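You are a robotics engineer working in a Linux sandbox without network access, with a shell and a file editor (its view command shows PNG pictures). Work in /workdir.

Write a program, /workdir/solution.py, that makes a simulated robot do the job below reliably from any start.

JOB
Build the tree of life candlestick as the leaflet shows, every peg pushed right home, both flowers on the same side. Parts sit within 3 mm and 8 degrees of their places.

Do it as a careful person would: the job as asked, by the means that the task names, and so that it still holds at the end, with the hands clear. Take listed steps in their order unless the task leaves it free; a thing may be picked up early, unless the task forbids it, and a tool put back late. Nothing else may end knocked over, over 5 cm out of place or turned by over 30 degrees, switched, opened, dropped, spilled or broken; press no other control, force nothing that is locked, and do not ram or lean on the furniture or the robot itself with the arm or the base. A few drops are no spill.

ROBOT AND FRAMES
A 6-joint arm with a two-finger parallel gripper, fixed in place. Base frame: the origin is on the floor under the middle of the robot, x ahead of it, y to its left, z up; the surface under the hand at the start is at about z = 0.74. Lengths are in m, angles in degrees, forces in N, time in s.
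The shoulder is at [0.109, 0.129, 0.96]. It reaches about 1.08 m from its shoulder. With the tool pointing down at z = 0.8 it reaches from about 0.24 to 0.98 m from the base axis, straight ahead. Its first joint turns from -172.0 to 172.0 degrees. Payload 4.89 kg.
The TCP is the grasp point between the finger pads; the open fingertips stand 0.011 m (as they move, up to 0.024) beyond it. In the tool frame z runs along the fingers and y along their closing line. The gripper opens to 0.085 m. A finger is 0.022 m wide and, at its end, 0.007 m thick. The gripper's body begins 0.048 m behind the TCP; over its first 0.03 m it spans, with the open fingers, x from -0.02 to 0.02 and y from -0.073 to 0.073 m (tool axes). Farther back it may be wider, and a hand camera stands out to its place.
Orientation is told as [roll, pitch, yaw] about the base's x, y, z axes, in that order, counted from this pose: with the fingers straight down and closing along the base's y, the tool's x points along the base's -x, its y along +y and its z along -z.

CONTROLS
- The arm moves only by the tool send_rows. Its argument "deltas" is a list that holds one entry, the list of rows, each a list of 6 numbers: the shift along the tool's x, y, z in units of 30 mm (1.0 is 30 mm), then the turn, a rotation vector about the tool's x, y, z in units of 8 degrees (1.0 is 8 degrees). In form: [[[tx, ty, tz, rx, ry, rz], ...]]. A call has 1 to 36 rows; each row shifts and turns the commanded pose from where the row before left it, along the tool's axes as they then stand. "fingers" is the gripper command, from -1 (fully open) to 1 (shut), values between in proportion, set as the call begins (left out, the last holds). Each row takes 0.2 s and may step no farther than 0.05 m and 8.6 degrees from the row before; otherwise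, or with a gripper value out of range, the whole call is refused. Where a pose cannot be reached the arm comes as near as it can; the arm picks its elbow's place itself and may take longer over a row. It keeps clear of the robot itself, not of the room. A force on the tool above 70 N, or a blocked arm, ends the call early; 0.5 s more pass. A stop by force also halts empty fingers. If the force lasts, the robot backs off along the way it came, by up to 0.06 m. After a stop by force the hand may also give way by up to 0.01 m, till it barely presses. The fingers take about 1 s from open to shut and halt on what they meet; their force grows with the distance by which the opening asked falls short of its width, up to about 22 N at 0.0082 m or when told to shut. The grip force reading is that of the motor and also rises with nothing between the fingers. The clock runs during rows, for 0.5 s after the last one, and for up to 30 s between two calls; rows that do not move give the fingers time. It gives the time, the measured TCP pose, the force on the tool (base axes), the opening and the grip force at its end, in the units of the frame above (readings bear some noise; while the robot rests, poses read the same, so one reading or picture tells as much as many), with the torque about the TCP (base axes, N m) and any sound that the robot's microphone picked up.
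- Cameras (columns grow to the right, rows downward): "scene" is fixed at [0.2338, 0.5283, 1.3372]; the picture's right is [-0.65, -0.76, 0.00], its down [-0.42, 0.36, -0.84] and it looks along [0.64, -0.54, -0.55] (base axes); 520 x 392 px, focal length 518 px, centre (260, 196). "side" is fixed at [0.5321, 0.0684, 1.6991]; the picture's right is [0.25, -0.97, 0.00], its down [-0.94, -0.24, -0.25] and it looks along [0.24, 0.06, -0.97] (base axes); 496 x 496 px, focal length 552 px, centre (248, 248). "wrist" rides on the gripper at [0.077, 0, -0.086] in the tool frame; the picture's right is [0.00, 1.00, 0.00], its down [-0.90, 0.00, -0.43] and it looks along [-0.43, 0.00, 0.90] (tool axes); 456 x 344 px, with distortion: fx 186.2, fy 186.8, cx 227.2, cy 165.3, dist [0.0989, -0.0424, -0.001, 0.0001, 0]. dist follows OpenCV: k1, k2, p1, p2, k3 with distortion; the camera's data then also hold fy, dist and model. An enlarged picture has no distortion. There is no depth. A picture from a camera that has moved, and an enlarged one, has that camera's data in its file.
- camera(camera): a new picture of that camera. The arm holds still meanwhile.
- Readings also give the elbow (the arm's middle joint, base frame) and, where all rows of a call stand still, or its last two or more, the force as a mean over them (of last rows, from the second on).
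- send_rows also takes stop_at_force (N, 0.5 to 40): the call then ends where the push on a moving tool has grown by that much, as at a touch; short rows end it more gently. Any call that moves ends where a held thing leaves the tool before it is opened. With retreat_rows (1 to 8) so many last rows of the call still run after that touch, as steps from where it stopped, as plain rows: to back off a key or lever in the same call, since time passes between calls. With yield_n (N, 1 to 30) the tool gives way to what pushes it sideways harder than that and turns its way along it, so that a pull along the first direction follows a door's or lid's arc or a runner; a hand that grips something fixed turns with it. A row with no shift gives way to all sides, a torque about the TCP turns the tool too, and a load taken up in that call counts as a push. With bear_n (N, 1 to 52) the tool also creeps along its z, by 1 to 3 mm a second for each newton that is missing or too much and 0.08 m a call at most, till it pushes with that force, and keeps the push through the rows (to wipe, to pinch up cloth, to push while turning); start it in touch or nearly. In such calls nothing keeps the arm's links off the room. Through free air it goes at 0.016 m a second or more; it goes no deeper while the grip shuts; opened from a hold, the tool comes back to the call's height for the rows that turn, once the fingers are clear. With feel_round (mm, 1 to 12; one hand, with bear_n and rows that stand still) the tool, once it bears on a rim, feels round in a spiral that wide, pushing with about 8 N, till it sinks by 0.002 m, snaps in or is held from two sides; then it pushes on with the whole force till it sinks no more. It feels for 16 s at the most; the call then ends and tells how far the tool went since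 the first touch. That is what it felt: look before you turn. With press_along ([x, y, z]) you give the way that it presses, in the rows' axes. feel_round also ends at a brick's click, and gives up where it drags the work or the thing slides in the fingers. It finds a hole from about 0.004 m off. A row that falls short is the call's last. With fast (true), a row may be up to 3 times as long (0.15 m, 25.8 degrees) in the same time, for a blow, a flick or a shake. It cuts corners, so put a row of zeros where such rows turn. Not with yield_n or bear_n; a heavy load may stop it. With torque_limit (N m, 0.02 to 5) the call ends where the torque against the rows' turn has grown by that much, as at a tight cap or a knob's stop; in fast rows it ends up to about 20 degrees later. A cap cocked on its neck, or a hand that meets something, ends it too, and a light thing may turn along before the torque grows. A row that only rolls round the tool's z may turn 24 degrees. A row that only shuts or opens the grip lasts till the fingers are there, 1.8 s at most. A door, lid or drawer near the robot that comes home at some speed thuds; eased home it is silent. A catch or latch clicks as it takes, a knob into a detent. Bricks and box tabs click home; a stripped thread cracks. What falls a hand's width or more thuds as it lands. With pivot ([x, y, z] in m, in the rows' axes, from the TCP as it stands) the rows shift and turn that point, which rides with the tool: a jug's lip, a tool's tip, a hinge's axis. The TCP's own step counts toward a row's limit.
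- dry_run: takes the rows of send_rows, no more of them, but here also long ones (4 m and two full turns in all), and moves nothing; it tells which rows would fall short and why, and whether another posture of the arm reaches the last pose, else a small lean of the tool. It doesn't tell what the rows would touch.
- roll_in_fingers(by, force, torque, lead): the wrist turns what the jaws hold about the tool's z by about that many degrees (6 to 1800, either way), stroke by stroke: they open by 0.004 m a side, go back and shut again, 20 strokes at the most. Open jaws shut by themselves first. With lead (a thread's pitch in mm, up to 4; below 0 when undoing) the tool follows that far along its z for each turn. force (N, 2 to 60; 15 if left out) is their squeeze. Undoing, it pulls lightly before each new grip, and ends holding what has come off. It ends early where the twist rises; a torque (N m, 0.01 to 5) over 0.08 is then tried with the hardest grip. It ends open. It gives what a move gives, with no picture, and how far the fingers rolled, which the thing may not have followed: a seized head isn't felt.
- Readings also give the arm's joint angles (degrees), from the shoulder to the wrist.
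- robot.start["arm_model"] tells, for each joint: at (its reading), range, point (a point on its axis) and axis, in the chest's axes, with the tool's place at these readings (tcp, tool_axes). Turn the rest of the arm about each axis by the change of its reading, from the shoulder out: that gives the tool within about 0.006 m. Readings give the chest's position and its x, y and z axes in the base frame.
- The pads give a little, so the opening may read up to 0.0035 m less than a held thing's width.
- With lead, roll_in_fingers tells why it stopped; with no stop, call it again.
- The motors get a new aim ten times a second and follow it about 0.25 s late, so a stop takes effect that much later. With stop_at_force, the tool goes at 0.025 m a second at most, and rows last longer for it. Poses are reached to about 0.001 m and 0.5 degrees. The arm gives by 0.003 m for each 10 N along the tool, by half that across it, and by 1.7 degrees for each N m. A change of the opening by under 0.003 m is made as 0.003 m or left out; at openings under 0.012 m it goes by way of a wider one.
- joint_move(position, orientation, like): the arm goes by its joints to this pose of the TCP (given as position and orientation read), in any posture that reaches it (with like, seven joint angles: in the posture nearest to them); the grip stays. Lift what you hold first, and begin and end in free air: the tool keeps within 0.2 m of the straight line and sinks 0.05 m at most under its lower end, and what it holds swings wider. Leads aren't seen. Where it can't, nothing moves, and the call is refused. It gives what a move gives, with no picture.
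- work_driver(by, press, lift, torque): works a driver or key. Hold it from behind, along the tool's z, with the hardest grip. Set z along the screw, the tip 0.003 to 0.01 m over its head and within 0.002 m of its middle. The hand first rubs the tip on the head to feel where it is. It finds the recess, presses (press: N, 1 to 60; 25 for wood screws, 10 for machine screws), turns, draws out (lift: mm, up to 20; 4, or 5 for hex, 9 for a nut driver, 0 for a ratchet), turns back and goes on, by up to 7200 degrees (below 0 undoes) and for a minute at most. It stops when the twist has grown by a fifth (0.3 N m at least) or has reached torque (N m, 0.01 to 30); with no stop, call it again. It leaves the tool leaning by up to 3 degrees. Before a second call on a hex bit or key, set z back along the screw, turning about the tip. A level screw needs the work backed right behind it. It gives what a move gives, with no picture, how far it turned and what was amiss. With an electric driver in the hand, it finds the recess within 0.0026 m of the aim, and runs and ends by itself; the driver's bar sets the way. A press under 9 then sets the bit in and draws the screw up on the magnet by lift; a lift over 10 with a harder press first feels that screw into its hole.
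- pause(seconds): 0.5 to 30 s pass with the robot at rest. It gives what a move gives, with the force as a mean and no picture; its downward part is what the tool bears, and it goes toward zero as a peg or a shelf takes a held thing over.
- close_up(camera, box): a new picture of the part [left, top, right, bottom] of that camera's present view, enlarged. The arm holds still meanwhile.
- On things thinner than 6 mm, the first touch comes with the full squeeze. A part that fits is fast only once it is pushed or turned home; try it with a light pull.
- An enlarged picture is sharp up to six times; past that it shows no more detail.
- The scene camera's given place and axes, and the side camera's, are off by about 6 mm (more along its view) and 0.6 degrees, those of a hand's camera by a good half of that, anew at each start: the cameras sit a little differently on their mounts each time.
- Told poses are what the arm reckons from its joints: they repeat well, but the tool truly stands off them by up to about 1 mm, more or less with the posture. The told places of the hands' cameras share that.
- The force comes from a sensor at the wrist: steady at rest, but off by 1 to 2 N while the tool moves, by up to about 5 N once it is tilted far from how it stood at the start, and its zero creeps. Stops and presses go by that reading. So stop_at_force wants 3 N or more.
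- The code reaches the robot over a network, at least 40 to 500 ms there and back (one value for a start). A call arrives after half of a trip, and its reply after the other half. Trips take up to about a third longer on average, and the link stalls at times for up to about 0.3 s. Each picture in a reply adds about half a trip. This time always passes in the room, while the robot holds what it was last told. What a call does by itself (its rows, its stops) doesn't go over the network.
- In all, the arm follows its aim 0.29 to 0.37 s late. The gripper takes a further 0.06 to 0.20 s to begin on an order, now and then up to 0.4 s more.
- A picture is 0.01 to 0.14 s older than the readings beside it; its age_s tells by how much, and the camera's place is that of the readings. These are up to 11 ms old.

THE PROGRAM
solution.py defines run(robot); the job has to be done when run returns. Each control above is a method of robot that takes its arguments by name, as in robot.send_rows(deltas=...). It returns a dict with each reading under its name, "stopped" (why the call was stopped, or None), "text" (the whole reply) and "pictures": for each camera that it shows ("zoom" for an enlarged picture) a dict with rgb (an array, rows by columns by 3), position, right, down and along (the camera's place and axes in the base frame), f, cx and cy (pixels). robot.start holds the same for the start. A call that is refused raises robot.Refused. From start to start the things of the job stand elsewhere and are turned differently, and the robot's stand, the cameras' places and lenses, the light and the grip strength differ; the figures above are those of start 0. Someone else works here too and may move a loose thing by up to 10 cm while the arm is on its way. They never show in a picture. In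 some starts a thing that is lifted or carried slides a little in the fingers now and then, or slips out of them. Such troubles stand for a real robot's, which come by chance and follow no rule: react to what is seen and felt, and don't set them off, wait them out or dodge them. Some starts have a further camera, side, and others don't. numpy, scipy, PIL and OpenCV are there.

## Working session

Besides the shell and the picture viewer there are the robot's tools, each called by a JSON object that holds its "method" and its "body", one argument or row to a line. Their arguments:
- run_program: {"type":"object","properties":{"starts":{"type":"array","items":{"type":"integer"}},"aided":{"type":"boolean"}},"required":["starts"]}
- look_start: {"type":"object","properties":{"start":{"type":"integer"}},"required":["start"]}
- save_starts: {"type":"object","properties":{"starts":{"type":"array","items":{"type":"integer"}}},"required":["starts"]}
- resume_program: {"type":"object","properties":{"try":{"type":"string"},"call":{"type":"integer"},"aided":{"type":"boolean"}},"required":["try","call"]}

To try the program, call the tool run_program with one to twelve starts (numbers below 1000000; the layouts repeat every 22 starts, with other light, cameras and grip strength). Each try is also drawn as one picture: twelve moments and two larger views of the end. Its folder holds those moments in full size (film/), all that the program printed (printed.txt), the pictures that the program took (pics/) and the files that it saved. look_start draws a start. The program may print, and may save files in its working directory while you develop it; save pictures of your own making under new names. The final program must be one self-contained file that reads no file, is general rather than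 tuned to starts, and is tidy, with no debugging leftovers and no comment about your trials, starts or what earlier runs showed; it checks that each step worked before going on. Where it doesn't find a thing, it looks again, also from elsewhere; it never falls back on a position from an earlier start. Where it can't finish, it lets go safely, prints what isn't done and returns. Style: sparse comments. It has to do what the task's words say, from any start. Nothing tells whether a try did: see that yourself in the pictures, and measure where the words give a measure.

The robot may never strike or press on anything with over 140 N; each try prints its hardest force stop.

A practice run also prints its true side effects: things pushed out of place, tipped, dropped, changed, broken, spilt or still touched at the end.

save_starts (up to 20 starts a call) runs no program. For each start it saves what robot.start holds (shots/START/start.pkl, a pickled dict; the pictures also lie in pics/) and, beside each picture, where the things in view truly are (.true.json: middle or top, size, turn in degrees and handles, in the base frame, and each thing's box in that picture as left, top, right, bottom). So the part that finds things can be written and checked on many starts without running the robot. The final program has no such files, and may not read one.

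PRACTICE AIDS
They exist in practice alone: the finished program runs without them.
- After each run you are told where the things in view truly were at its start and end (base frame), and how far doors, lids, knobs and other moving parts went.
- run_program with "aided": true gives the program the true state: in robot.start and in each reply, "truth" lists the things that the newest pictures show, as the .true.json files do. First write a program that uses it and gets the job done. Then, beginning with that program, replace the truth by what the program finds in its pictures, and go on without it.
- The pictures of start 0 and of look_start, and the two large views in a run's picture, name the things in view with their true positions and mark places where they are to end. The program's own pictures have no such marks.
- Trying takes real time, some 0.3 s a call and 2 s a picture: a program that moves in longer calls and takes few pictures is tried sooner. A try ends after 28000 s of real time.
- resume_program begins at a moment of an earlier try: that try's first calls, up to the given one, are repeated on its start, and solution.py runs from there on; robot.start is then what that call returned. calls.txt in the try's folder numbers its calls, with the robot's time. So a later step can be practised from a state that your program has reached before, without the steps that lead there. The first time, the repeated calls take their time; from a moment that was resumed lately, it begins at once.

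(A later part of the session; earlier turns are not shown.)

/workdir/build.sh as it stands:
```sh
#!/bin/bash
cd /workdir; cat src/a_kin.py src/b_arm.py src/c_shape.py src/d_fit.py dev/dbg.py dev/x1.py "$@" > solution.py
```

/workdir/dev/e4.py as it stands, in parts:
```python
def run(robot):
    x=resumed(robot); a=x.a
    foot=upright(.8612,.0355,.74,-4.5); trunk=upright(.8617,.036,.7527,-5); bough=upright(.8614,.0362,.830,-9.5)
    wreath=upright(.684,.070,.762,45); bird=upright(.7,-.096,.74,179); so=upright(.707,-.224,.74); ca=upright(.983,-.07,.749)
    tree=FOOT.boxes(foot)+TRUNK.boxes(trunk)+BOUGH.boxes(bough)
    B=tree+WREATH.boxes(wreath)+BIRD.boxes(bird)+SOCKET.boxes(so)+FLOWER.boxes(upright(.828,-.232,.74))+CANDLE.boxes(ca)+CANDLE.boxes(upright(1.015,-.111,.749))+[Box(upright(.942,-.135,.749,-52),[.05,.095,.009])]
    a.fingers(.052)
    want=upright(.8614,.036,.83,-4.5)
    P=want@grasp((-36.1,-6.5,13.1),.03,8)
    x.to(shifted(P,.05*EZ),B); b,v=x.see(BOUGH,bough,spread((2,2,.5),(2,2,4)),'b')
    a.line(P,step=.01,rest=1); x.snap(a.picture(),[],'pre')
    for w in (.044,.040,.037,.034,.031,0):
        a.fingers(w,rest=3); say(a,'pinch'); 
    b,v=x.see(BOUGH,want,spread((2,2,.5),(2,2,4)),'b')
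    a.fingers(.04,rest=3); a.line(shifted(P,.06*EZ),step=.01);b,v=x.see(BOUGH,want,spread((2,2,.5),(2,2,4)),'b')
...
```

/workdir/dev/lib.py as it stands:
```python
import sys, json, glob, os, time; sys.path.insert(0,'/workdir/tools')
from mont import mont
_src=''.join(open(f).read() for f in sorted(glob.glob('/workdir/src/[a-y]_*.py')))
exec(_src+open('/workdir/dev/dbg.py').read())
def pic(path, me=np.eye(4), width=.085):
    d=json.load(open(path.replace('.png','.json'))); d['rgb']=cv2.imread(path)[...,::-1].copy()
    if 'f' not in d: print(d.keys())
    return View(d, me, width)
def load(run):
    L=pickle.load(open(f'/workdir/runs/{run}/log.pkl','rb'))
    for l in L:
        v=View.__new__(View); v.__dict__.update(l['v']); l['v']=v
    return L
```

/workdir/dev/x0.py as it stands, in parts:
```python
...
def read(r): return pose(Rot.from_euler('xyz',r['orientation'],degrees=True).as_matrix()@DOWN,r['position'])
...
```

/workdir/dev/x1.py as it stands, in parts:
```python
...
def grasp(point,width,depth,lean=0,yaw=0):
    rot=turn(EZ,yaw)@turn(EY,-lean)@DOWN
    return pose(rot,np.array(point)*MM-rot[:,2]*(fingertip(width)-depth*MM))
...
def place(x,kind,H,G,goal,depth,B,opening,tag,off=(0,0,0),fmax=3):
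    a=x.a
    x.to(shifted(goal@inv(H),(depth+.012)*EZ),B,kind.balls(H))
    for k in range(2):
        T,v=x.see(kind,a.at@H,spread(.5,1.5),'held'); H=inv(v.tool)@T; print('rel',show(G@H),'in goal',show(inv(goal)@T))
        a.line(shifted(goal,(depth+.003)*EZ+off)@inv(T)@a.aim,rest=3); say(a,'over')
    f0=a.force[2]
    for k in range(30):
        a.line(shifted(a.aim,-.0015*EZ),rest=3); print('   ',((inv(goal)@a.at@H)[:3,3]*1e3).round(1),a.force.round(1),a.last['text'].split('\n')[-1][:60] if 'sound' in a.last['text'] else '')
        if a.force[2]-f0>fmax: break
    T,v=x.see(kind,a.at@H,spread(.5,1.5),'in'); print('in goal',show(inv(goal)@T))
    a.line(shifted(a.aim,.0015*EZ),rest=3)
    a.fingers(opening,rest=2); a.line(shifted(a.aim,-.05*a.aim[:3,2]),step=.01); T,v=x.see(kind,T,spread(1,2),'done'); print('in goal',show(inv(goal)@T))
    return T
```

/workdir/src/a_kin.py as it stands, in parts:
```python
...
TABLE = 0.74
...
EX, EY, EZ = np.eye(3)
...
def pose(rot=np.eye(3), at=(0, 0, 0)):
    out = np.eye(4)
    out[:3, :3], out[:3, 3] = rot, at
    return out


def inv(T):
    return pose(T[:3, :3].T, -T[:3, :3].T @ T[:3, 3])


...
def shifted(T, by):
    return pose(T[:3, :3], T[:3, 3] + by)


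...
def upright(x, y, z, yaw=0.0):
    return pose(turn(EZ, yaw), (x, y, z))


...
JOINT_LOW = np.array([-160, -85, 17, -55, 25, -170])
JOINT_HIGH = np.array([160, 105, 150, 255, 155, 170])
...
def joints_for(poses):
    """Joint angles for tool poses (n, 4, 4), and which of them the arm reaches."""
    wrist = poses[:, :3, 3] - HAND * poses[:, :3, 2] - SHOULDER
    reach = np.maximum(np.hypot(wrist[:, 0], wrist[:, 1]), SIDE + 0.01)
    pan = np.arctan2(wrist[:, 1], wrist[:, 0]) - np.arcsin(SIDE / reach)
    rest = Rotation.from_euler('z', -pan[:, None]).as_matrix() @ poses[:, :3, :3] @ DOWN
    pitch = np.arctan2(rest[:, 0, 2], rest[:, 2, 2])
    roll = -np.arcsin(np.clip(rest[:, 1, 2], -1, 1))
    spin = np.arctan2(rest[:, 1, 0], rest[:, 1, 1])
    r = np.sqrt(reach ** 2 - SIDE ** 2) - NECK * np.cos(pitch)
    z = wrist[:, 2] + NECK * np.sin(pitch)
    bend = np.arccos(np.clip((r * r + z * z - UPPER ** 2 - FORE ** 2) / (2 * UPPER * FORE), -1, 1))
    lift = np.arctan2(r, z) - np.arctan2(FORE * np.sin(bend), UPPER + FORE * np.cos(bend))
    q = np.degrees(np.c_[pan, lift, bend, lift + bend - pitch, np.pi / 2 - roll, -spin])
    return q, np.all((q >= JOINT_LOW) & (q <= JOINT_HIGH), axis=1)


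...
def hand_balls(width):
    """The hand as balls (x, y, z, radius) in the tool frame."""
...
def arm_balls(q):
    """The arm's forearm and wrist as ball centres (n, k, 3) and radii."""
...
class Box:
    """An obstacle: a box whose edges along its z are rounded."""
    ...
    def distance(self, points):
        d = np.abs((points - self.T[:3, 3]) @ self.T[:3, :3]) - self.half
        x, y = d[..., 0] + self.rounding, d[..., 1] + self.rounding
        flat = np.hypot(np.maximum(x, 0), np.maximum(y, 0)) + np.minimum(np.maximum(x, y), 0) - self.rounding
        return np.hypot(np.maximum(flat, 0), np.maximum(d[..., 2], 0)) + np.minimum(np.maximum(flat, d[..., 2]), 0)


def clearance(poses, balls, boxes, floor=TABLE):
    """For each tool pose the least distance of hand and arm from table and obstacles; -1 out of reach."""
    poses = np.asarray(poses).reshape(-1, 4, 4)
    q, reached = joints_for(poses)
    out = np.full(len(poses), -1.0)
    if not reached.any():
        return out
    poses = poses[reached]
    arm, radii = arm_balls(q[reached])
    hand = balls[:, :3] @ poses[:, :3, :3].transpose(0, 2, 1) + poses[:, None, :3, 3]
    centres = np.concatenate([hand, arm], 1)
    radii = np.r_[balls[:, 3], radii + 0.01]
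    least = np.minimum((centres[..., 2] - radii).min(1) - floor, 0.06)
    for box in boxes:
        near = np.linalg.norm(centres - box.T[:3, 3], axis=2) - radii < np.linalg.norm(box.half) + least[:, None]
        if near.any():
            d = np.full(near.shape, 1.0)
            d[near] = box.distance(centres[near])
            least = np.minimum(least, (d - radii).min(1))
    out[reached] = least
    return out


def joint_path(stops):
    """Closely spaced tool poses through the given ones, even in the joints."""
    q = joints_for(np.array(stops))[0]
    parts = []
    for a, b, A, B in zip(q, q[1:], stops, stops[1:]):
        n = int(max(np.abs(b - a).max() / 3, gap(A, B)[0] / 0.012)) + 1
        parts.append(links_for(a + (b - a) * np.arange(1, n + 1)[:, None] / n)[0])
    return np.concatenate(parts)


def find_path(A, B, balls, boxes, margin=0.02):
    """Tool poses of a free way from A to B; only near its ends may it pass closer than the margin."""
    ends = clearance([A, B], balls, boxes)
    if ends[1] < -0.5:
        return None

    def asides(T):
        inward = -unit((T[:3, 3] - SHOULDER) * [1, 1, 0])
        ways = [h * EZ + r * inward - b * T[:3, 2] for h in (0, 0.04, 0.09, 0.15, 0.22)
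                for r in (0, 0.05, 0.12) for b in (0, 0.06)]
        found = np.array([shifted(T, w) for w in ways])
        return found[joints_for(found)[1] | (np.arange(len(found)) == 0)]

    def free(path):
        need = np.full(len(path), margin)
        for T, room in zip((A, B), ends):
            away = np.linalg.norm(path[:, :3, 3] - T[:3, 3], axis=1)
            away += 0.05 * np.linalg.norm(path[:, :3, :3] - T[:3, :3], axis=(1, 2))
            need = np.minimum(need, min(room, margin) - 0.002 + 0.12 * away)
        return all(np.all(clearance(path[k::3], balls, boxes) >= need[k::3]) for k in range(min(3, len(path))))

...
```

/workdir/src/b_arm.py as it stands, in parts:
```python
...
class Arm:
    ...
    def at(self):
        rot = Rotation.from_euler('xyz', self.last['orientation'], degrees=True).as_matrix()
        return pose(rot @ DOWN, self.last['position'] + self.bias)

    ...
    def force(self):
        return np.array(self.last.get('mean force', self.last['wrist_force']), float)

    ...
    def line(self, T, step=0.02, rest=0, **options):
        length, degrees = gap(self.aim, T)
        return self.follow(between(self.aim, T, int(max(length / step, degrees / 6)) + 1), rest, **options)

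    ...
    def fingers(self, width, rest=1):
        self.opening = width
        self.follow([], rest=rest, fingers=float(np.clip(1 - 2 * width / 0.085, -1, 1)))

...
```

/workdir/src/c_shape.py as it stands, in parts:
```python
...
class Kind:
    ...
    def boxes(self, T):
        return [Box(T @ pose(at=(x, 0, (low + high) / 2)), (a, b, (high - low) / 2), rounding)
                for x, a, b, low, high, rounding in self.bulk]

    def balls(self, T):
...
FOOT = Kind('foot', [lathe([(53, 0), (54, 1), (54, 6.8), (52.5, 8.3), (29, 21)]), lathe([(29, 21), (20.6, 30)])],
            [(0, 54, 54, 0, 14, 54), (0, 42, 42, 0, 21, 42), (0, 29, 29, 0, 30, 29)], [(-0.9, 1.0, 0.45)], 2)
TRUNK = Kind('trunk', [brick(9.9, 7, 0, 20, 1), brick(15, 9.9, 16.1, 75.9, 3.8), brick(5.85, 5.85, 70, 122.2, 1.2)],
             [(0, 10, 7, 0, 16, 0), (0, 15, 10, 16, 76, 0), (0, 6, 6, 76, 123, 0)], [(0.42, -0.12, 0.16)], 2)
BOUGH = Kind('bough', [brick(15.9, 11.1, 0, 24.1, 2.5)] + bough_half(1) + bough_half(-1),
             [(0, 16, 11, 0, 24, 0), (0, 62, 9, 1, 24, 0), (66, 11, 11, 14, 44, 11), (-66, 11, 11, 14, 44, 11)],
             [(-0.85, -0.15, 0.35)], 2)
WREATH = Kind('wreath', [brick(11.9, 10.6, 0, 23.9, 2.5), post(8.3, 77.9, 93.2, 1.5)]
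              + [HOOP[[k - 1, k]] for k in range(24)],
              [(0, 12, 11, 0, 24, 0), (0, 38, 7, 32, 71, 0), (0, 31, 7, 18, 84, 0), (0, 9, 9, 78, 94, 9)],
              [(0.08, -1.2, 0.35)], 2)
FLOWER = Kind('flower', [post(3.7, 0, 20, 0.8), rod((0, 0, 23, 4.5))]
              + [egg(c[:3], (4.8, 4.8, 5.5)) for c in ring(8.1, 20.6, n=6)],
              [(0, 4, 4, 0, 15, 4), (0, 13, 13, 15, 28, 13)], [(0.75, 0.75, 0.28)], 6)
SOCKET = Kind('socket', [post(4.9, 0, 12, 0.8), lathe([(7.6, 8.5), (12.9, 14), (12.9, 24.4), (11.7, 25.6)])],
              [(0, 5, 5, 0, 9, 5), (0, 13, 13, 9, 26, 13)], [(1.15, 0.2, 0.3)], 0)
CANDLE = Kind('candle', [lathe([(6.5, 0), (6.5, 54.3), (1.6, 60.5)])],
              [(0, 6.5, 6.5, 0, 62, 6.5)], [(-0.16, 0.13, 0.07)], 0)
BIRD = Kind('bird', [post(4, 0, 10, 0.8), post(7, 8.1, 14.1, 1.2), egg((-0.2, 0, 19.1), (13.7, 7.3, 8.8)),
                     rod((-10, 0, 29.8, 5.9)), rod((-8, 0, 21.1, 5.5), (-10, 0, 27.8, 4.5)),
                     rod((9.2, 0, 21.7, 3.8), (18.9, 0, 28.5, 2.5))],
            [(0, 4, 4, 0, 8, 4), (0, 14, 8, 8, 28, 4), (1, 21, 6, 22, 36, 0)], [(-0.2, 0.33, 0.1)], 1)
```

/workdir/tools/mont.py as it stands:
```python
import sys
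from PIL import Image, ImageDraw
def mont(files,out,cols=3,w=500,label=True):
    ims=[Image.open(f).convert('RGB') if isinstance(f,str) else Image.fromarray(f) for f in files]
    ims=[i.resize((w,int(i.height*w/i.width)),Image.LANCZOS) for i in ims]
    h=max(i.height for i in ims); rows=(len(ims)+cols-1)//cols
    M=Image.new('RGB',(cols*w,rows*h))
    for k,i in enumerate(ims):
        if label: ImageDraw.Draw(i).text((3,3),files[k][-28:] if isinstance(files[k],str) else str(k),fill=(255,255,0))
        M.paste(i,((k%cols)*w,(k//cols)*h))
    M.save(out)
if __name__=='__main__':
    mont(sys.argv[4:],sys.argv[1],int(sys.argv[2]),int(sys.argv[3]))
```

View /workdir/view/a.png

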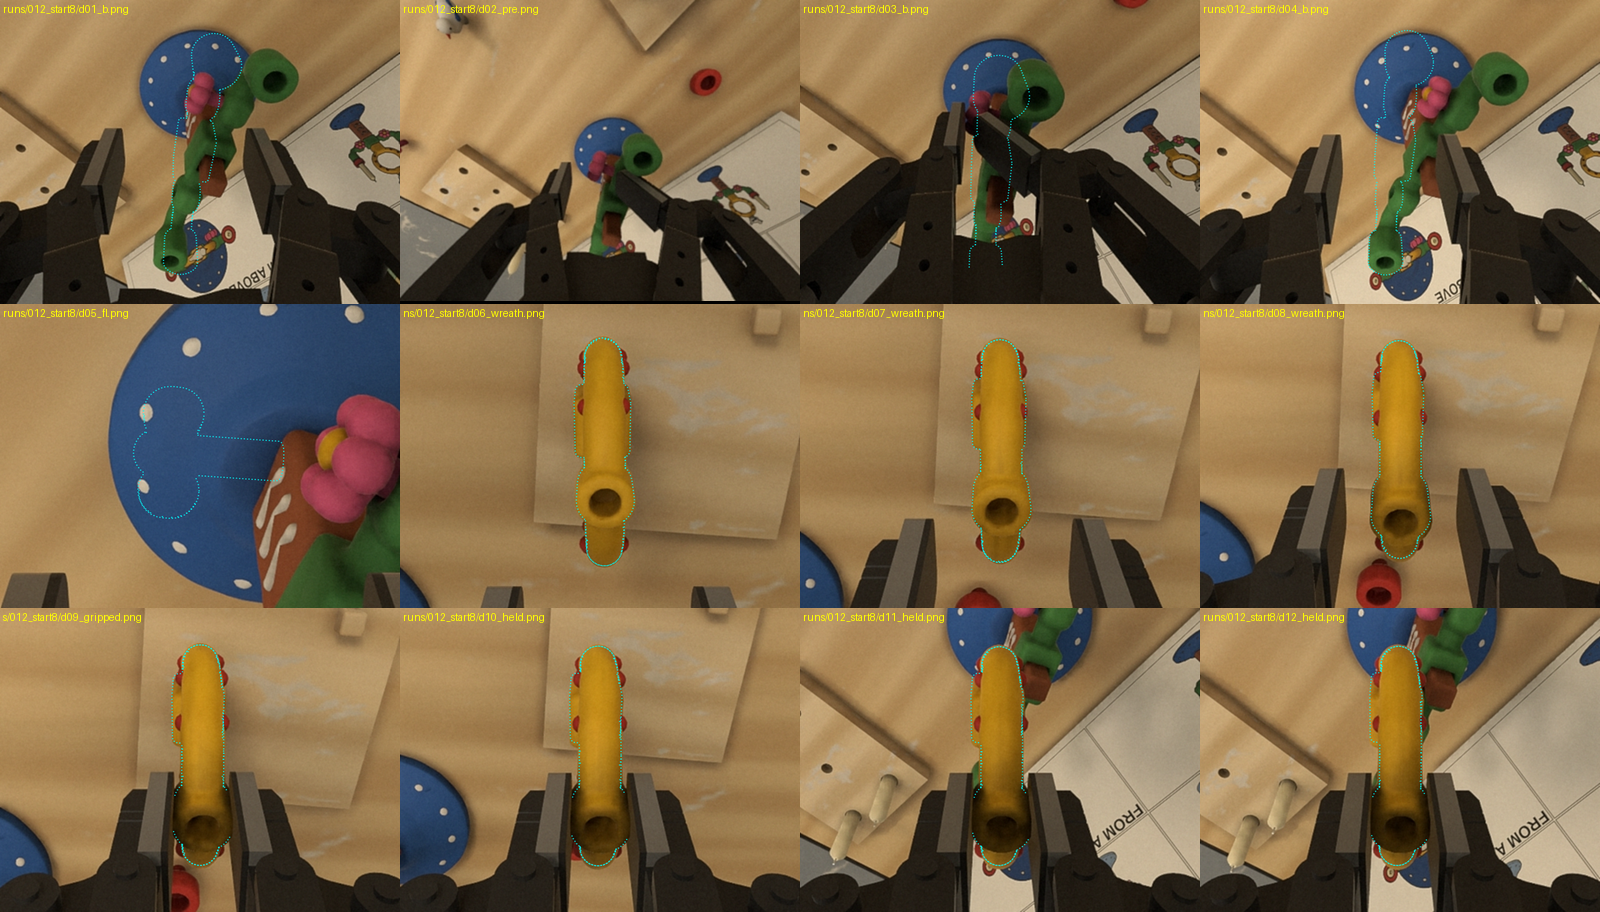

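```bash
cd /workdir && sed -n 143,152p runs/012_start8/calls.txt; ls runs/012_start8/pics | head -12; ls runs/012_start8/film; python3 - <<'EOF'
exec(open('/workdir/dev/lib.py').read()); exec(open('dev/x1.py').read())
f=sorted(glob.glob('runs/012_start8/pics/*wrist.png')); print(f)
v=pic(f[0]); A=v.tool; print(A)
foot=upright(.8612,.0355,.74,-4.5); trunk=upright(.8617,.036,.7527,-5); bough=upright(.8614,.0362,.830,-9.5)
wreath=upright(.684,.070,.762,45); bird=upright(.7,-.096,.74,179); so=upright(.707,-.224,.74); ca=upright(.983,-.07,.749)
tree=FOOT.boxes(foot)+TRUNK.boxes(trunk)+BOUGH.boxes(bough)
B=tree+WREATH.boxes(wreath)+BIRD.boxes(bird)+SOCKET.boxes(so)+FLOWER.boxes(upright(.828,-.232,.74))+CANDLE.boxes(ca)+CANDLE.boxes(upright(1.015,-.111,.749))+[Box(upright(.942,-.135,.749,-52),[.05,.095,.009])]+[Box(upright(1.03,.16,.873,-49),[.21,.08,.135])]
want=upright(.8614,.036,.83,-4.5)
P=want@grasp((-36.1,-6.5,13.1),.03,8)
legs=find_path(A,shifted(P,.05*EZ),hand_balls(.052),B)
fl=FLOWER.boxes(bough@pose(np.c_[EX,EZ,-EY],(-.0361,-.0006,.0131)))
for l in legs: print(len(l),l[-1][:3,3],clearance(l,hand_balls(.052),tree).round(3),clearance(l,hand_balls(.052),fl).round(3))
EOF
```

```text
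143 222.6 s close_up
144 223.1 s close_up
145 224.5 s send_rows
146 224.9 s camera
147 226.7 s send_rows
148 232.0 s send_rows
149 232.3 s close_up
150 235.7 s send_rows
151 236.1 s camera
152 242.7 s send_rows
176_zoom.json
176_zoom.png
179_wrist.json
179_wrist.png
182_zoom.json
182_zoom.png
184_wrist.json
184_wrist.png
193_zoom.json
193_zoom.png
196_zoom.json
196_zoom.png
00_165s.png
01_189s.png
02_213s.png
03_257s.png
04_287s.png
05_319s.png
06_358s.png
07_399s.png
08_445s.png
09_522s.png
10_579s.png
11_598s.png
['runs/012_start8/pics/179_wrist.png', 'runs/012_start8/pics/184_wrist.png']
[[-0.8573 -0.5105 -0.066   0.8214]
 [-0.0788  0.0035  0.9969 -0.0427]
 [-0.5087  0.8598 -0.0432  0.8435]
 [ 0.      0.      0.      1.    ]]
1 [ 0.8214 -0.0427  0.8435] [-1.] [-1.]
38 [0.8249 0.0324 0.9088] [ 0.044  0.04   0.036  0.034  0.03   0.025  0.02   0.016  0.013  0.01   0.008  0.006  0.005  0.004  0.004  0.003  0.002  0.    -0.002 -0.003 -0.006 -0.008 -0.01  -0.012 -0.01  -0.008 -0.008 -0.009
 -0.007 -0.007 -0.005 -0.005 -0.003  0.     0.003  0.007  0.013  0.02 ] [0.031 0.025 0.021 0.017 0.014 0.013 0.013 0.014 0.015 0.016 0.016 0.017 0.017 0.017 0.017 0.016 0.016 0.015 0.015 0.014 0.013 0.011 0.011 0.01  0.008 0.007 0.007 0.006 0.005 0.005 0.006 0.006 0.006
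 0.007 0.012 0.019 0.026 0.033]
1 [0.8249 0.0324 0.9088] [0.02] [0.033]
```

View /workdir/runs/012_start8/film.png

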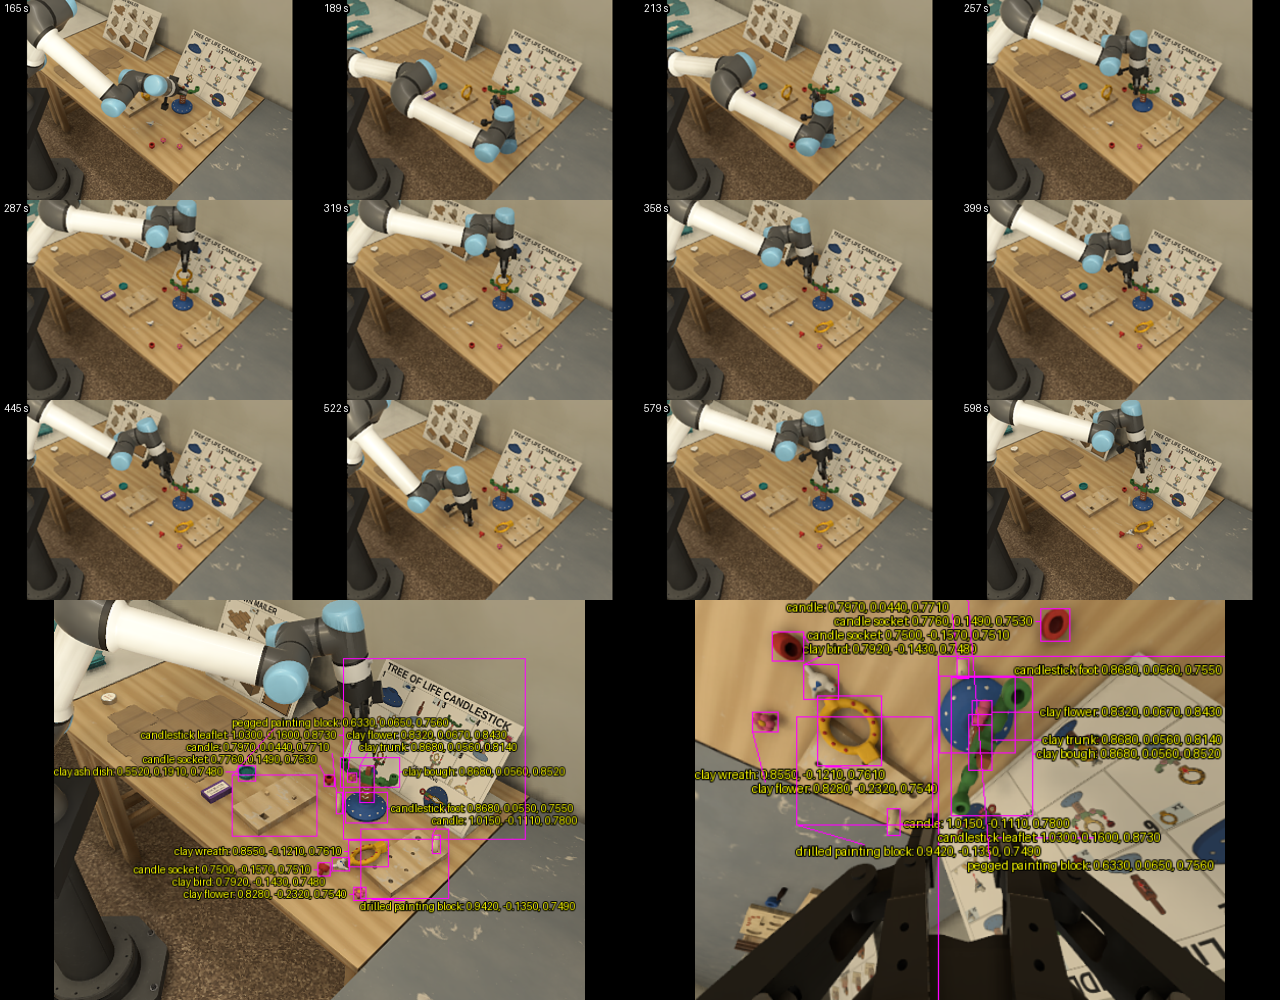

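```bash
cd /workdir && python3 - <<'EOF'
s=open('src/a_kin.py').read()
s=s.replace('''    """Joint angles for tool poses (n, 4, 4), and which of them the arm reaches."""''','''    """Joint angles for tool poses (n, 4, 4), and how many degrees they keep from their limits."""''')
s=s.replace("    return q, np.all((q >= JOINT_LOW) & (q <= JOINT_HIGH), axis=1)","    return q, np.minimum(q - JOINT_LOW, JOINT_HIGH - q).min(1)")
a=s.index("def clearance("); b=s.index("def joint_path")
s=s[:a]+'''def clearance(poses, balls, boxes, enough=0.05):
    """For each tool pose the least distance of hand and arm from the table and the obstacles."""
    poses = np.asarray(poses).reshape(-1, 4, 4)
    arm, radii = arm_balls(joints_for(poses)[0])
    hand = balls[:, :3] @ poses[:, :3, :3].transpose(0, 2, 1) + poses[:, None, :3, 3]
    least = np.full(len(poses), enough)
    for centres, radii in ((hand, balls[:, 3]), (arm, radii + 0.01)):
        least = np.minimum(least, (centres[..., 2] - radii).min(1) - TABLE)
        middle = centres.mean(1)
        spread = (np.linalg.norm(centres - middle[:, None], axis=2) + radii).max(1)
        for box in boxes:
            near = (box.distance(middle) - spread < least) & (least > -0.004)
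            if near.any():
                least[near] = np.minimum(least[near], (box.distance(centres[near]) - radii).min(1))
    return least


'''+s[b:]
s=s.replace('''    ends = clearance([A, B], balls, boxes)
    if ends[1] < -0.5:
        return None
''','''    ends, slack = clearance([A, B], balls, boxes), joints_for(np.array([A, B]))[1]
    if ends[1] < -0.001 or slack[1] < -4:
        return None
''')
s=s.replace("found[joints_for(found)[1] | (np.arange(len(found)) == 0)]","found[(joints_for(found)[1] > 0) | (np.arange(len(found)) == 0)]")
s=s.replace('''        need = np.full(len(path), margin)
''','''        if joints_for(path)[1].min() < min(0, *slack) - 1:
            return False
        need = np.full(len(path), margin)
''')
open('src/a_kin.py','w').write(s)
s=open('dev/x1.py').read()
s=s.replace("a.line(shifted(a.aim,-.0015*EZ),rest=3); print","a.line(shifted(a.aim,-.002*EZ),rest=3); print").replace("if a.force[2]-f0>fmax: break","if a.force[2]-f0>fmax or (inv(goal)@a.at@H)[2,3]<-.007: break")
open('dev/x1.py','w').write(s)
s=open('dev/e4.py').read()
s=s.replace("a.fingers(.052)","a.fingers(.052); B+=FLOWER.boxes(bough@pose(np.c_[EX,EZ,-EY],(-.0361,-.0006,.0131)))")
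open('dev/e4.py','w').write(s)
EOF
./build.sh dev/e4.py
```

```text
(no output)
```

{"method": "resume_program", "body": {
  "try": "011_start8",
  "call": 144
}}

```text
start 8: the program ran to its end; ended at 446 s after 134 calls; force stops 0; side effects: none; picture: runs/013_start8/film.png
truly, at the start (base frame, m): candlestick foot middle [0.862, 0.034, 0.755], turned -4.0 degrees; clay trunk middle [0.787, -0.132, 0.802], turned 59.0 degrees; clay bough middle [0.614, 0.088, 0.784], turned 40.0 degrees; clay wreath middle [0.683, 0.071, 0.809], turned 40.0 degrees; clay bird middle [0.7, -0.096, 0.758], turned 179.0 degrees; candle socket middle [0.776, 0.149, 0.753], turned -10.0 degrees; candle middle [0.983, -0.07, 0.78], turned -52.0 degrees; clay flower middle [0.757, -0.197, 0.754], turned 145.0 degrees; candle socket middle [0.707, -0.224, 0.753], turned 66.0 degrees; candle middle [1.015, -0.111, 0.78], turned -52.0 degrees; clay flower middle [0.828, -0.232, 0.754], turned -112.0 degrees; pegged painting block middle [0.633, 0.065, 0.756], turned -50.0 degrees; incense packet middle [0.477, 0.117, 0.749], turned 41.0 degrees; clay ash dish middle [0.552, 0.191, 0.748], turned -45.0 degrees; brown mailer right inner wall middle [0.427, 0.216, 0.741], turned to 0.0 degrees (shut 90.0, open 0.0); brown mailer right wall top middle [0.403, 0.241, 0.741], turned to 0.0 degrees (shut 90.0, open 0.0)
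truly, at the end (base frame, m): candlestick foot middle [0.862, 0.035, 0.755], turned -5.0 degrees; clay trunk middle [0.862, 0.035, 0.814], turned -5.0 degrees; clay bough middle [0.863, 0.036, 0.852], turned -5.0 degrees; clay wreath middle [0.898, 0.033, 0.904], turned -5.0 degrees; clay bird middle [0.827, 0.038, 0.867], turned 177.0 degrees; candle socket middle [0.776, 0.149, 0.753], turned -10.0 degrees; candle middle [0.797, 0.041, 0.91], turned -50.0 degrees; clay flower middle [0.827, 0.031, 0.844], turned 179.0 degrees; candle socket middle [0.796, 0.041, 0.876], turned 56.0 degrees; candle middle [1.015, -0.111, 0.78], turned -52.0 degrees; clay flower middle [0.828, -0.232, 0.754], turned -112.0 degrees; candlestick leaflet middle [1.03, 0.16, 0.873], turned -49.0 degrees; drilled painting block middle [0.942, -0.135, 0.749], turned -52.0 degrees; pegged painting block middle [0.633, 0.065, 0.756], turned -50.0 degrees; clay ash dish middle [0.552, 0.191, 0.748], turned -45.0 degrees
truly, parts that move: brown mailer right inner wall turns from 90 (shut) to 0 (open) degrees: 0 at the start, 0 to 0 on the way, 0 at the end; brown mailer right wall top turns from 90 (shut) to 0 (open) degrees: 0 at the start, 0 to 0 on the way, 0 at the end
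.1  
    [-1.  -0.  12.8] [-1.3 -0.6  0.8] 
    [-0.8 -0.1 11. ] [-1.  -0.7  1. ] 
    [-0.7 -0.   9. ] [-1.2 -0.6  1. ] 
    [-0.8 -0.2  7. ] [-1.1 -0.4  1.1] 
    [-0.6 -0.2  4.8] [-1.  -0.4  0.9] 
    [-0.6 -0.2  2.7] [-1.1 -0.6  1. ] 
    [-0.8 -0.1  1.2] [-1.3 -0.4  1.9] 
    [-1. -0.  0.] [-2.2 -0.3  3.1] 
in [795.6  41.3 876.9] z[ 2.1 -0.4] yaw -4.5 met 0.61 moved [-0.2 -0.2 -0.1]
in goal [-1.2 -0.3 -0.1] z[0.4 0.2] yaw -0.1
done [795.7  41.6 878.1] z[ 3.1 -0.2] yaw -4.4 met 0.72 moved [0.1 0.2 1.2]
in goal [-1.2 -0.1  1.2] z[1.3 0.4] yaw -0.0
bird [700.7 -95.6 740. ] z[-0. -0.] yaw 178.7 met 0.94 moved [ 0.7  0.4 -0. ]
bird [700.8 -95.6 739.8] z[ 0. -0.] yaw 178.6 met 0.95 moved [ 0.1  0.  -0.2]
bird [700.7 -95.5 739.8] z[ 0. -0.] yaw 177.7 met 0.96 moved [-0.1  0.1 -0. ]
rel [0.1 0.  0. ] z[-0.1 -0.1] yaw -0.9
grip t=406.9 [697.3 -95.5 778.9] aim-at [ 0.1 -0.8 -0.2] F [-0.8 -0.3  0.5] M [0.01, -0.14, 0.01] w 0.016 23.9  
gripped [700.5 -95.5 739.8] z[1.1 0. ] yaw 178.6 met 0.90 moved [-0.2 -0.   0. ]
rel [ 0.4  0.1 -0. ] z[-1.2 -0.1] yaw -0.0
lift t=410.4 [697.5 -95.6 828.8] aim-at [-0.1 -0.7 -0.1] F [-0.6 -0.   0.1] M [-0.04, -0.05, -0.02] w 0.016 23.5  
held [700.1 -95.4 789.7] z[ 1.9 -0.2] yaw 179.1 met 0.92 moved [-0.3  0.2  0.1]
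rel [ 0.5  0.1 -0.1] z[-2. -0.] yaw 0.4
held [862.4  38.  979.3] z[-0.2  0.1] yaw 175.0 met 0.89 moved [0.2 0.2 0.2]
rel [ 0.6 -0.  -0.1] z[-1.9  0.1] yaw 0.5 in goal [ 0.5 -1.1 20.7] z[0.  0.1] yaw -0.1
over t=417.6 [ 858.3   37.5 1010.2] aim-at [ 0.6 -1.3 -0.1] F [-0.6 -0.5  0.2] M [0.07, -0.07, 0.02] w 0.016 23.8  
held [862.5  37.  971.1] z[-0.2 -0.1] yaw 175.6 met 0.92 moved [0.1 0.  0. ]
rel [ 0.6 -0.   0. ] z[-1.9  0.3] yaw 1.1 in goal [ 0.3 -0.1 12.5] z[0.1 0.3] yaw 0.5
over t=420.0 [ 859.    37.7 1010.1] aim-at [ 0.4 -1.4 -0.5] F [-0.8 -0.3  0.3] M [0.04, -0.08, 0.01] w 0.016 23.7  
    [-0.5 -0.  10.8] [-0.7 -0.3  0.4] 
    [-0.6  0.3  8.8] [-0.7 -0.3  0.7] 
    [-0.4  0.8  5.9] [-0.8 -0.4  0.7] 
    [-0.5  0.7  4.3] [-0.8 -0.4  0.5] 
    [-0.5  0.7  2.3] [-0.8 -0.1  0.4] 
    [-0.7  0.7  0.2] [-0.8 -0.4  0.4] 
    [-0.4  0.6 -1.7] [-0.8 -0.6  0.5] 
    [-0.6  0.5 -4. ] [-0.8 -0.3  0.5] 
    [-0.6  0.7 -5.8] [-0.7 -0.3  0.5] 
    [-0.5  0.5 -8. ] [-0.5 -0.2  0.3] 
in [863.3  36.  950.7] z[-0.4  0.5] yaw 175.1 met 0.93 moved [ 0.  -0.2  0.1]
in goal [-0.5  0.7 -7.9] z[ 0.3 -0.2] yaw -0.0
done [863.4  36.2 950.8] z[-0.3  1.1] yaw 175.6 met 0.07 moved [0.1 0.2 0.1]
in goal [-0.6  0.5 -7.8] z[ 0.3 -0.8] yaw 0.5
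```

```bash
cd /workdir && head -88 runs/013_start8/printed.txt | cut -c1-150 | grep -v '^rel' ; ls runs/013_start8/d*.png | wc -l; python3 tools/mont.py view/a.png 5 320 runs/013_start8/d0[1-5]*.png runs/013_start8/d1[2-5]*.png runs/013_start8/d19*.png runs/013_start8/d2[1-46-9]*.png runs/013_start8/d3[0-3]*.png runs/013_start8/d3[79]*.png runs/013_start8/d4[01]*.png
```

```text
b [861.4  36.2 829.8] z[-0.  -0.1] yaw -9.5 met 0.96 moved [ 0.   0.  -0.2]
pinch t=238.9 [824.6  34.1 860.5] aim-at [ 0.3 -1.8 -1.7] F [-0.2  0.1  0.3] M [-0.02, -0.01, 0.0] w 0.0449 0.0  
pinch t=240.8 [824.6  34.1 860. ] aim-at [ 0.3 -1.8 -1.2] F [-0.2  0.2  0.3] M [-0.06, -0.02, 0.01] w 0.0408 0.0  
pinch t=242.4 [824.6  34.1 860. ] aim-at [ 0.3 -1.8 -1.2] F [-0.1  0.2  0.2] M [-0.04, 0.06, 0.01] w 0.0367 0.0  
pinch t=244.0 [824.6  34.1 860. ] aim-at [ 0.3 -1.8 -1.2] F [-0.1  0.2  0.4] M [-0.04, 0.07, 0.0] w 0.0337 0.3  
pinch t=245.7 [824.6  34.1 860. ] aim-at [ 0.3 -1.8 -1.2] F [-0.2  0.2  0.3] M [-0.02, 0.02, 0.01] w 0.0309 0.4  
pinch t=252.1 [824.6  34.1 860.1] aim-at [ 0.3 -1.8 -1.3] F [-0.1  0.1  0.5] M [0.0, -0.02, 0.0] w 0.0289 24.2  
b [861.5  37.3 829.8] z[-1.  -1.2] yaw -4.7 met 0.81 moved [ 0.1  1.3 -0.2]
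b [861.4  36.6 829.9] z[0.1 0.2] yaw -5.0 met 0.94 moved [-0.   0.6 -0.1]
fl [825.8  45.3 842.1] z[ -5.5 -57. ] yaw -5.5 met 0.55 moved [-0.2 -0.9 -0.9]
flower in bough [-36.2   5.5  12.2] z[ -0.5 -57.3] yaw -0.5
wreath [683.2  70.4 760.9] z[0. 0.] yaw 45.5 met 0.96 moved [-0.8  0.4 -1.1]
wreath [683.2  70.4 760.8] z[0.  0.1] yaw 45.5 met 0.96 moved [-0.  -0.  -0.1]
wreath [683.6  71.  759.2] z[-0.1  0.1] yaw 45.5 met 0.85 moved [ 0.4  0.6 -1.7]
grip t=270.4 [683.4  71.5 863.2] aim-at [-0.2 -2.  -2. ] F [-0.1 -0.2  0.2] M [0.03, -0.06, -0.01] w 0.0167 24.0  
gripped [683.2  70.3 759.2] z[0.2 1.2] yaw 45.3 met 0.82 moved [-0.4 -0.6 -0. ]
lift t=273.9 [683.4  70.8 912.6] aim-at [-0.2 -1.2 -1.4] F [-0.4  0.4 -0.6] M [-0.1, -0.02, -0.01] w 0.0167 23.6  
held [682.3  68.5 808.8] z[1.1 2.2] yaw 45.5 met 0.89 moved [-0.7 -1.   0. ]
held [860.9  37.7 888.9] z[0.6 0.1] yaw -5.3 met 0.90 moved [-0.4  0.1 -0.1]
over t=281.2 [858.4  36.8 982.9] aim-at [ 0.6 -1.3 -1.3] F [ 0.   0.  -0.3] M [-0.01, 0.04, 0.01] w 0.0167 24.2  
held [860.2  36.6 879. ] z[0.6 0.2] yaw -5.5 met 0.88 moved [-0.3 -0.2 -0. ]
over t=283.7 [859.4  36.6 982.9] aim-at [-0.1 -1.  -1.4] F [-0.2  0.3 -0.3] M [-0.08, 0.0, 0.0] w 0.0167 23.4  
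    [ 1.3 -0.1 22.6] [-0.4  0.3 -0.2] 
    [ 1.3 -0.3 20.5] [-0.6  0.1 -0.2] 
    [ 1.1 -0.  19.2] [-0.5  0.1  0.1] 
    [ 1.1 -0.  19.2] [-0.7  0.1  3.6] 
in [862.8  36.8 873. ] z[-0.2  0.2] yaw -4.5 met 0.84 moved [ 0.3  0.2 -0. ]
in goal [ 1.4  0.2 19.1] z[-0.3  0. ] yaw 0.4
done [863.   36.4 873.1] z[-0.1  0.3] yaw -4.9 met 0.37 moved [ 0.2 -0.5  0.1]
in goal [ 1.6 -0.2 19.3] z[-0.2  0.1] yaw 0.1
b [861.9  36.6 829.9] z[ 1.2 -0.1] yaw -4.5 met 0.58 moved [ 0.5 -0.   0. ]
socket [ 706.1 -223.2  740. ] z[0. 0.] yaw 2.7 met 0.92 moved [-0.9  0.8 -0. ]
socket [ 706.2 -223.2  739.9] z[0. 0.] yaw 5.3 met 0.93 moved [ 0.2 -0.  -0.1]
socket [ 706.1 -223.3  739.8] z[0. 0.] yaw 4.4 met 0.84 moved [-0.1 -0.1 -0.1]
grip t=311.4 [ 702.6 -223.3  777.5] aim-at [ 0.  -1.5 -1. ] F [-0.8 -0.1  0.6] M [-0.01, -0.12, 0.01] w 0.0255 24.2  
gripped [ 706.2 -222.8  739.6] z[ 0.1 -0.4] yaw 4.5 met 0.92 moved [ 0.1  0.5 -0.1]
lift t=314.8 [ 702.1 -223.   827.7] aim-at [ 0.5 -1.8 -1.3] F [-0.5 -0.1  0.3] M [0.03, 0.02, -0.02] w 0.0255 23.7  
held [ 705.3 -222.4  790.3] z[ 0.5 -0.8] yaw 4.5 met 0.92 moved [-0.3  0.   0.4]
held [796.4  43.4 888.8] z[ 1.1 -0.2] yaw -4.4 met 0.92 moved [-0.3  0.2  0. ]
over t=322.0 [794.4  41.6 914.8] aim-at [ 0.6 -1.2 -1. ] F [-0.7 -0.2  0.1] M [0.01, -0.09, 0.0] w 0.0255 23.6  
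held [797.1  41.4 877.8] z[ 0.7 -0.2] yaw -4.4 met 0.88 moved [0.4 0.  0.3]
over t=324.4 [794.7  41.6 915.1] aim-at [ 0.4 -0.7 -1. ] F [-0.7 -0.2  0.5] M [-0.01, -0.1, 0.01] w 0.0255 23.8  
    [-0.4 -0.5 10.2] [-0.7 -0.2  0.4] 
    [-0.3 -0.5  8.3] [-0.9 -0.4  0.6] 
    [-0.6 -0.3  6.5] [-1.3 -0.2  1.5] 
    [-0.2 -0.3  4.2] [-0.8 -0.1  0.6] 
    [-0.2 -0.3  2.7] [-0.6 -0.1  0.4] 
    [-0.4 -0.4  0.2] [-0.6 -0.1  0.4] 
    [-0.3 -0.2 -1.7] [-0.8 -0.3  0.3] 
    [-0.9 -0.4 -2.8] [-2.2 -0.1  2.6] 
in [796.   41.7 863.1] z[ 1.9 -0.1] yaw -4.8 met 0.74 moved [ 0.   0.2 -0.1]
in goal [-0.9 -0.1 -2.8] z[0.7 0. ] yaw -0.3
done [796.4  41.7 863. ] z[ 1.7 -0.5] yaw -4.5 met 0.98 moved [ 0.4 -0.  -0.2]
in goal [-0.5 -0.1 -3. ] z[ 0.6 -0.4] yaw 0.1
candle [983.  -69.5 749.1] z[-0.1  0. ] yaw 0.0 met 0.51 moved [0.  0.5 0.1]
candle [985.  -69.4 748.5] z[-1.6 -0.1] yaw 0.0 met 0.57 moved [ 2.   0.1 -0.5]
candle [985.9 -69.3 748. ] z[-1.5 -0.1] yaw 0.0 met 0.61 moved [ 0.9  0.1 -0.5]
grip t=358.8 [977.  -69.5 811.2] aim-at [ 0.5 -0.9 -1.4] F [-1.5 -0.7  1. ] M [0.11, -0.15, 0.04] w 0.0129 23.6  
gripped [986.  -69.4 747.8] z[-1.8  0.1] yaw 0.1 met 0.47 moved [ 0.1 -0.1 -0.2]
lift t=362.2 [977.1 -69.5 860.9] aim-at [ 0.4 -0.9 -1.1] F [-1.2 -0.3  0.7] M [0.09, -0.1, 0.0] w 0.0129 23.5  
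held [983.1 -69.3 797.6] z[1.4 0.1] yaw 0.2 met 0.90 moved [-2.6 -0.  -0. ]
held [796.1  42.5 901.2] z[ 1.6 -0.3] yaw -4.5 met 0.94 moved [-0.4  0.  -0.7]
over t=369.7 [791.8  40.6 956.1] aim-at [ 0.2 -0.5 -1.1] F [-1.1 -0.6  0.9] M [0.09, -0.09, 0.05] w 0.0122 23.9  
held [797.1  41.3 891.7] z[ 1.3 -0.8] yaw -4.5 met 0.96 moved [ 0.1  0.2 -0.1]
over t=372.1 [792.   40.8 955.9] aim-at [ 0.2 -0.1 -0.6] F [-1.3 -0.4  0.8] M [0.08, -0.16, 0.04] w 0.0122 24.1  
    [-1.  -0.  12.8] [-1.3 -0.6  0.8] 
    [-0.8 -0.1 11. ] [-1.  -0.7  1. ] 
    [-0.7 -0.   9. ] [-1.2 -0.6  1. ] 
    [-0.8 -0.2  7. ] [-1.1 -0.4  1.1] 
    [-0.6 -0.2  4.8] [-1.  -0.4  0.9] 
    [-0.6 -0.2  2.7] [-1.1 -0.6  1. ] 
    [-0.8 -0.1  1.2] [-1.3 -0.4  1.9] 
    [-1. -0.  0.] [-2.2 -0.3  3.1] 
42
```

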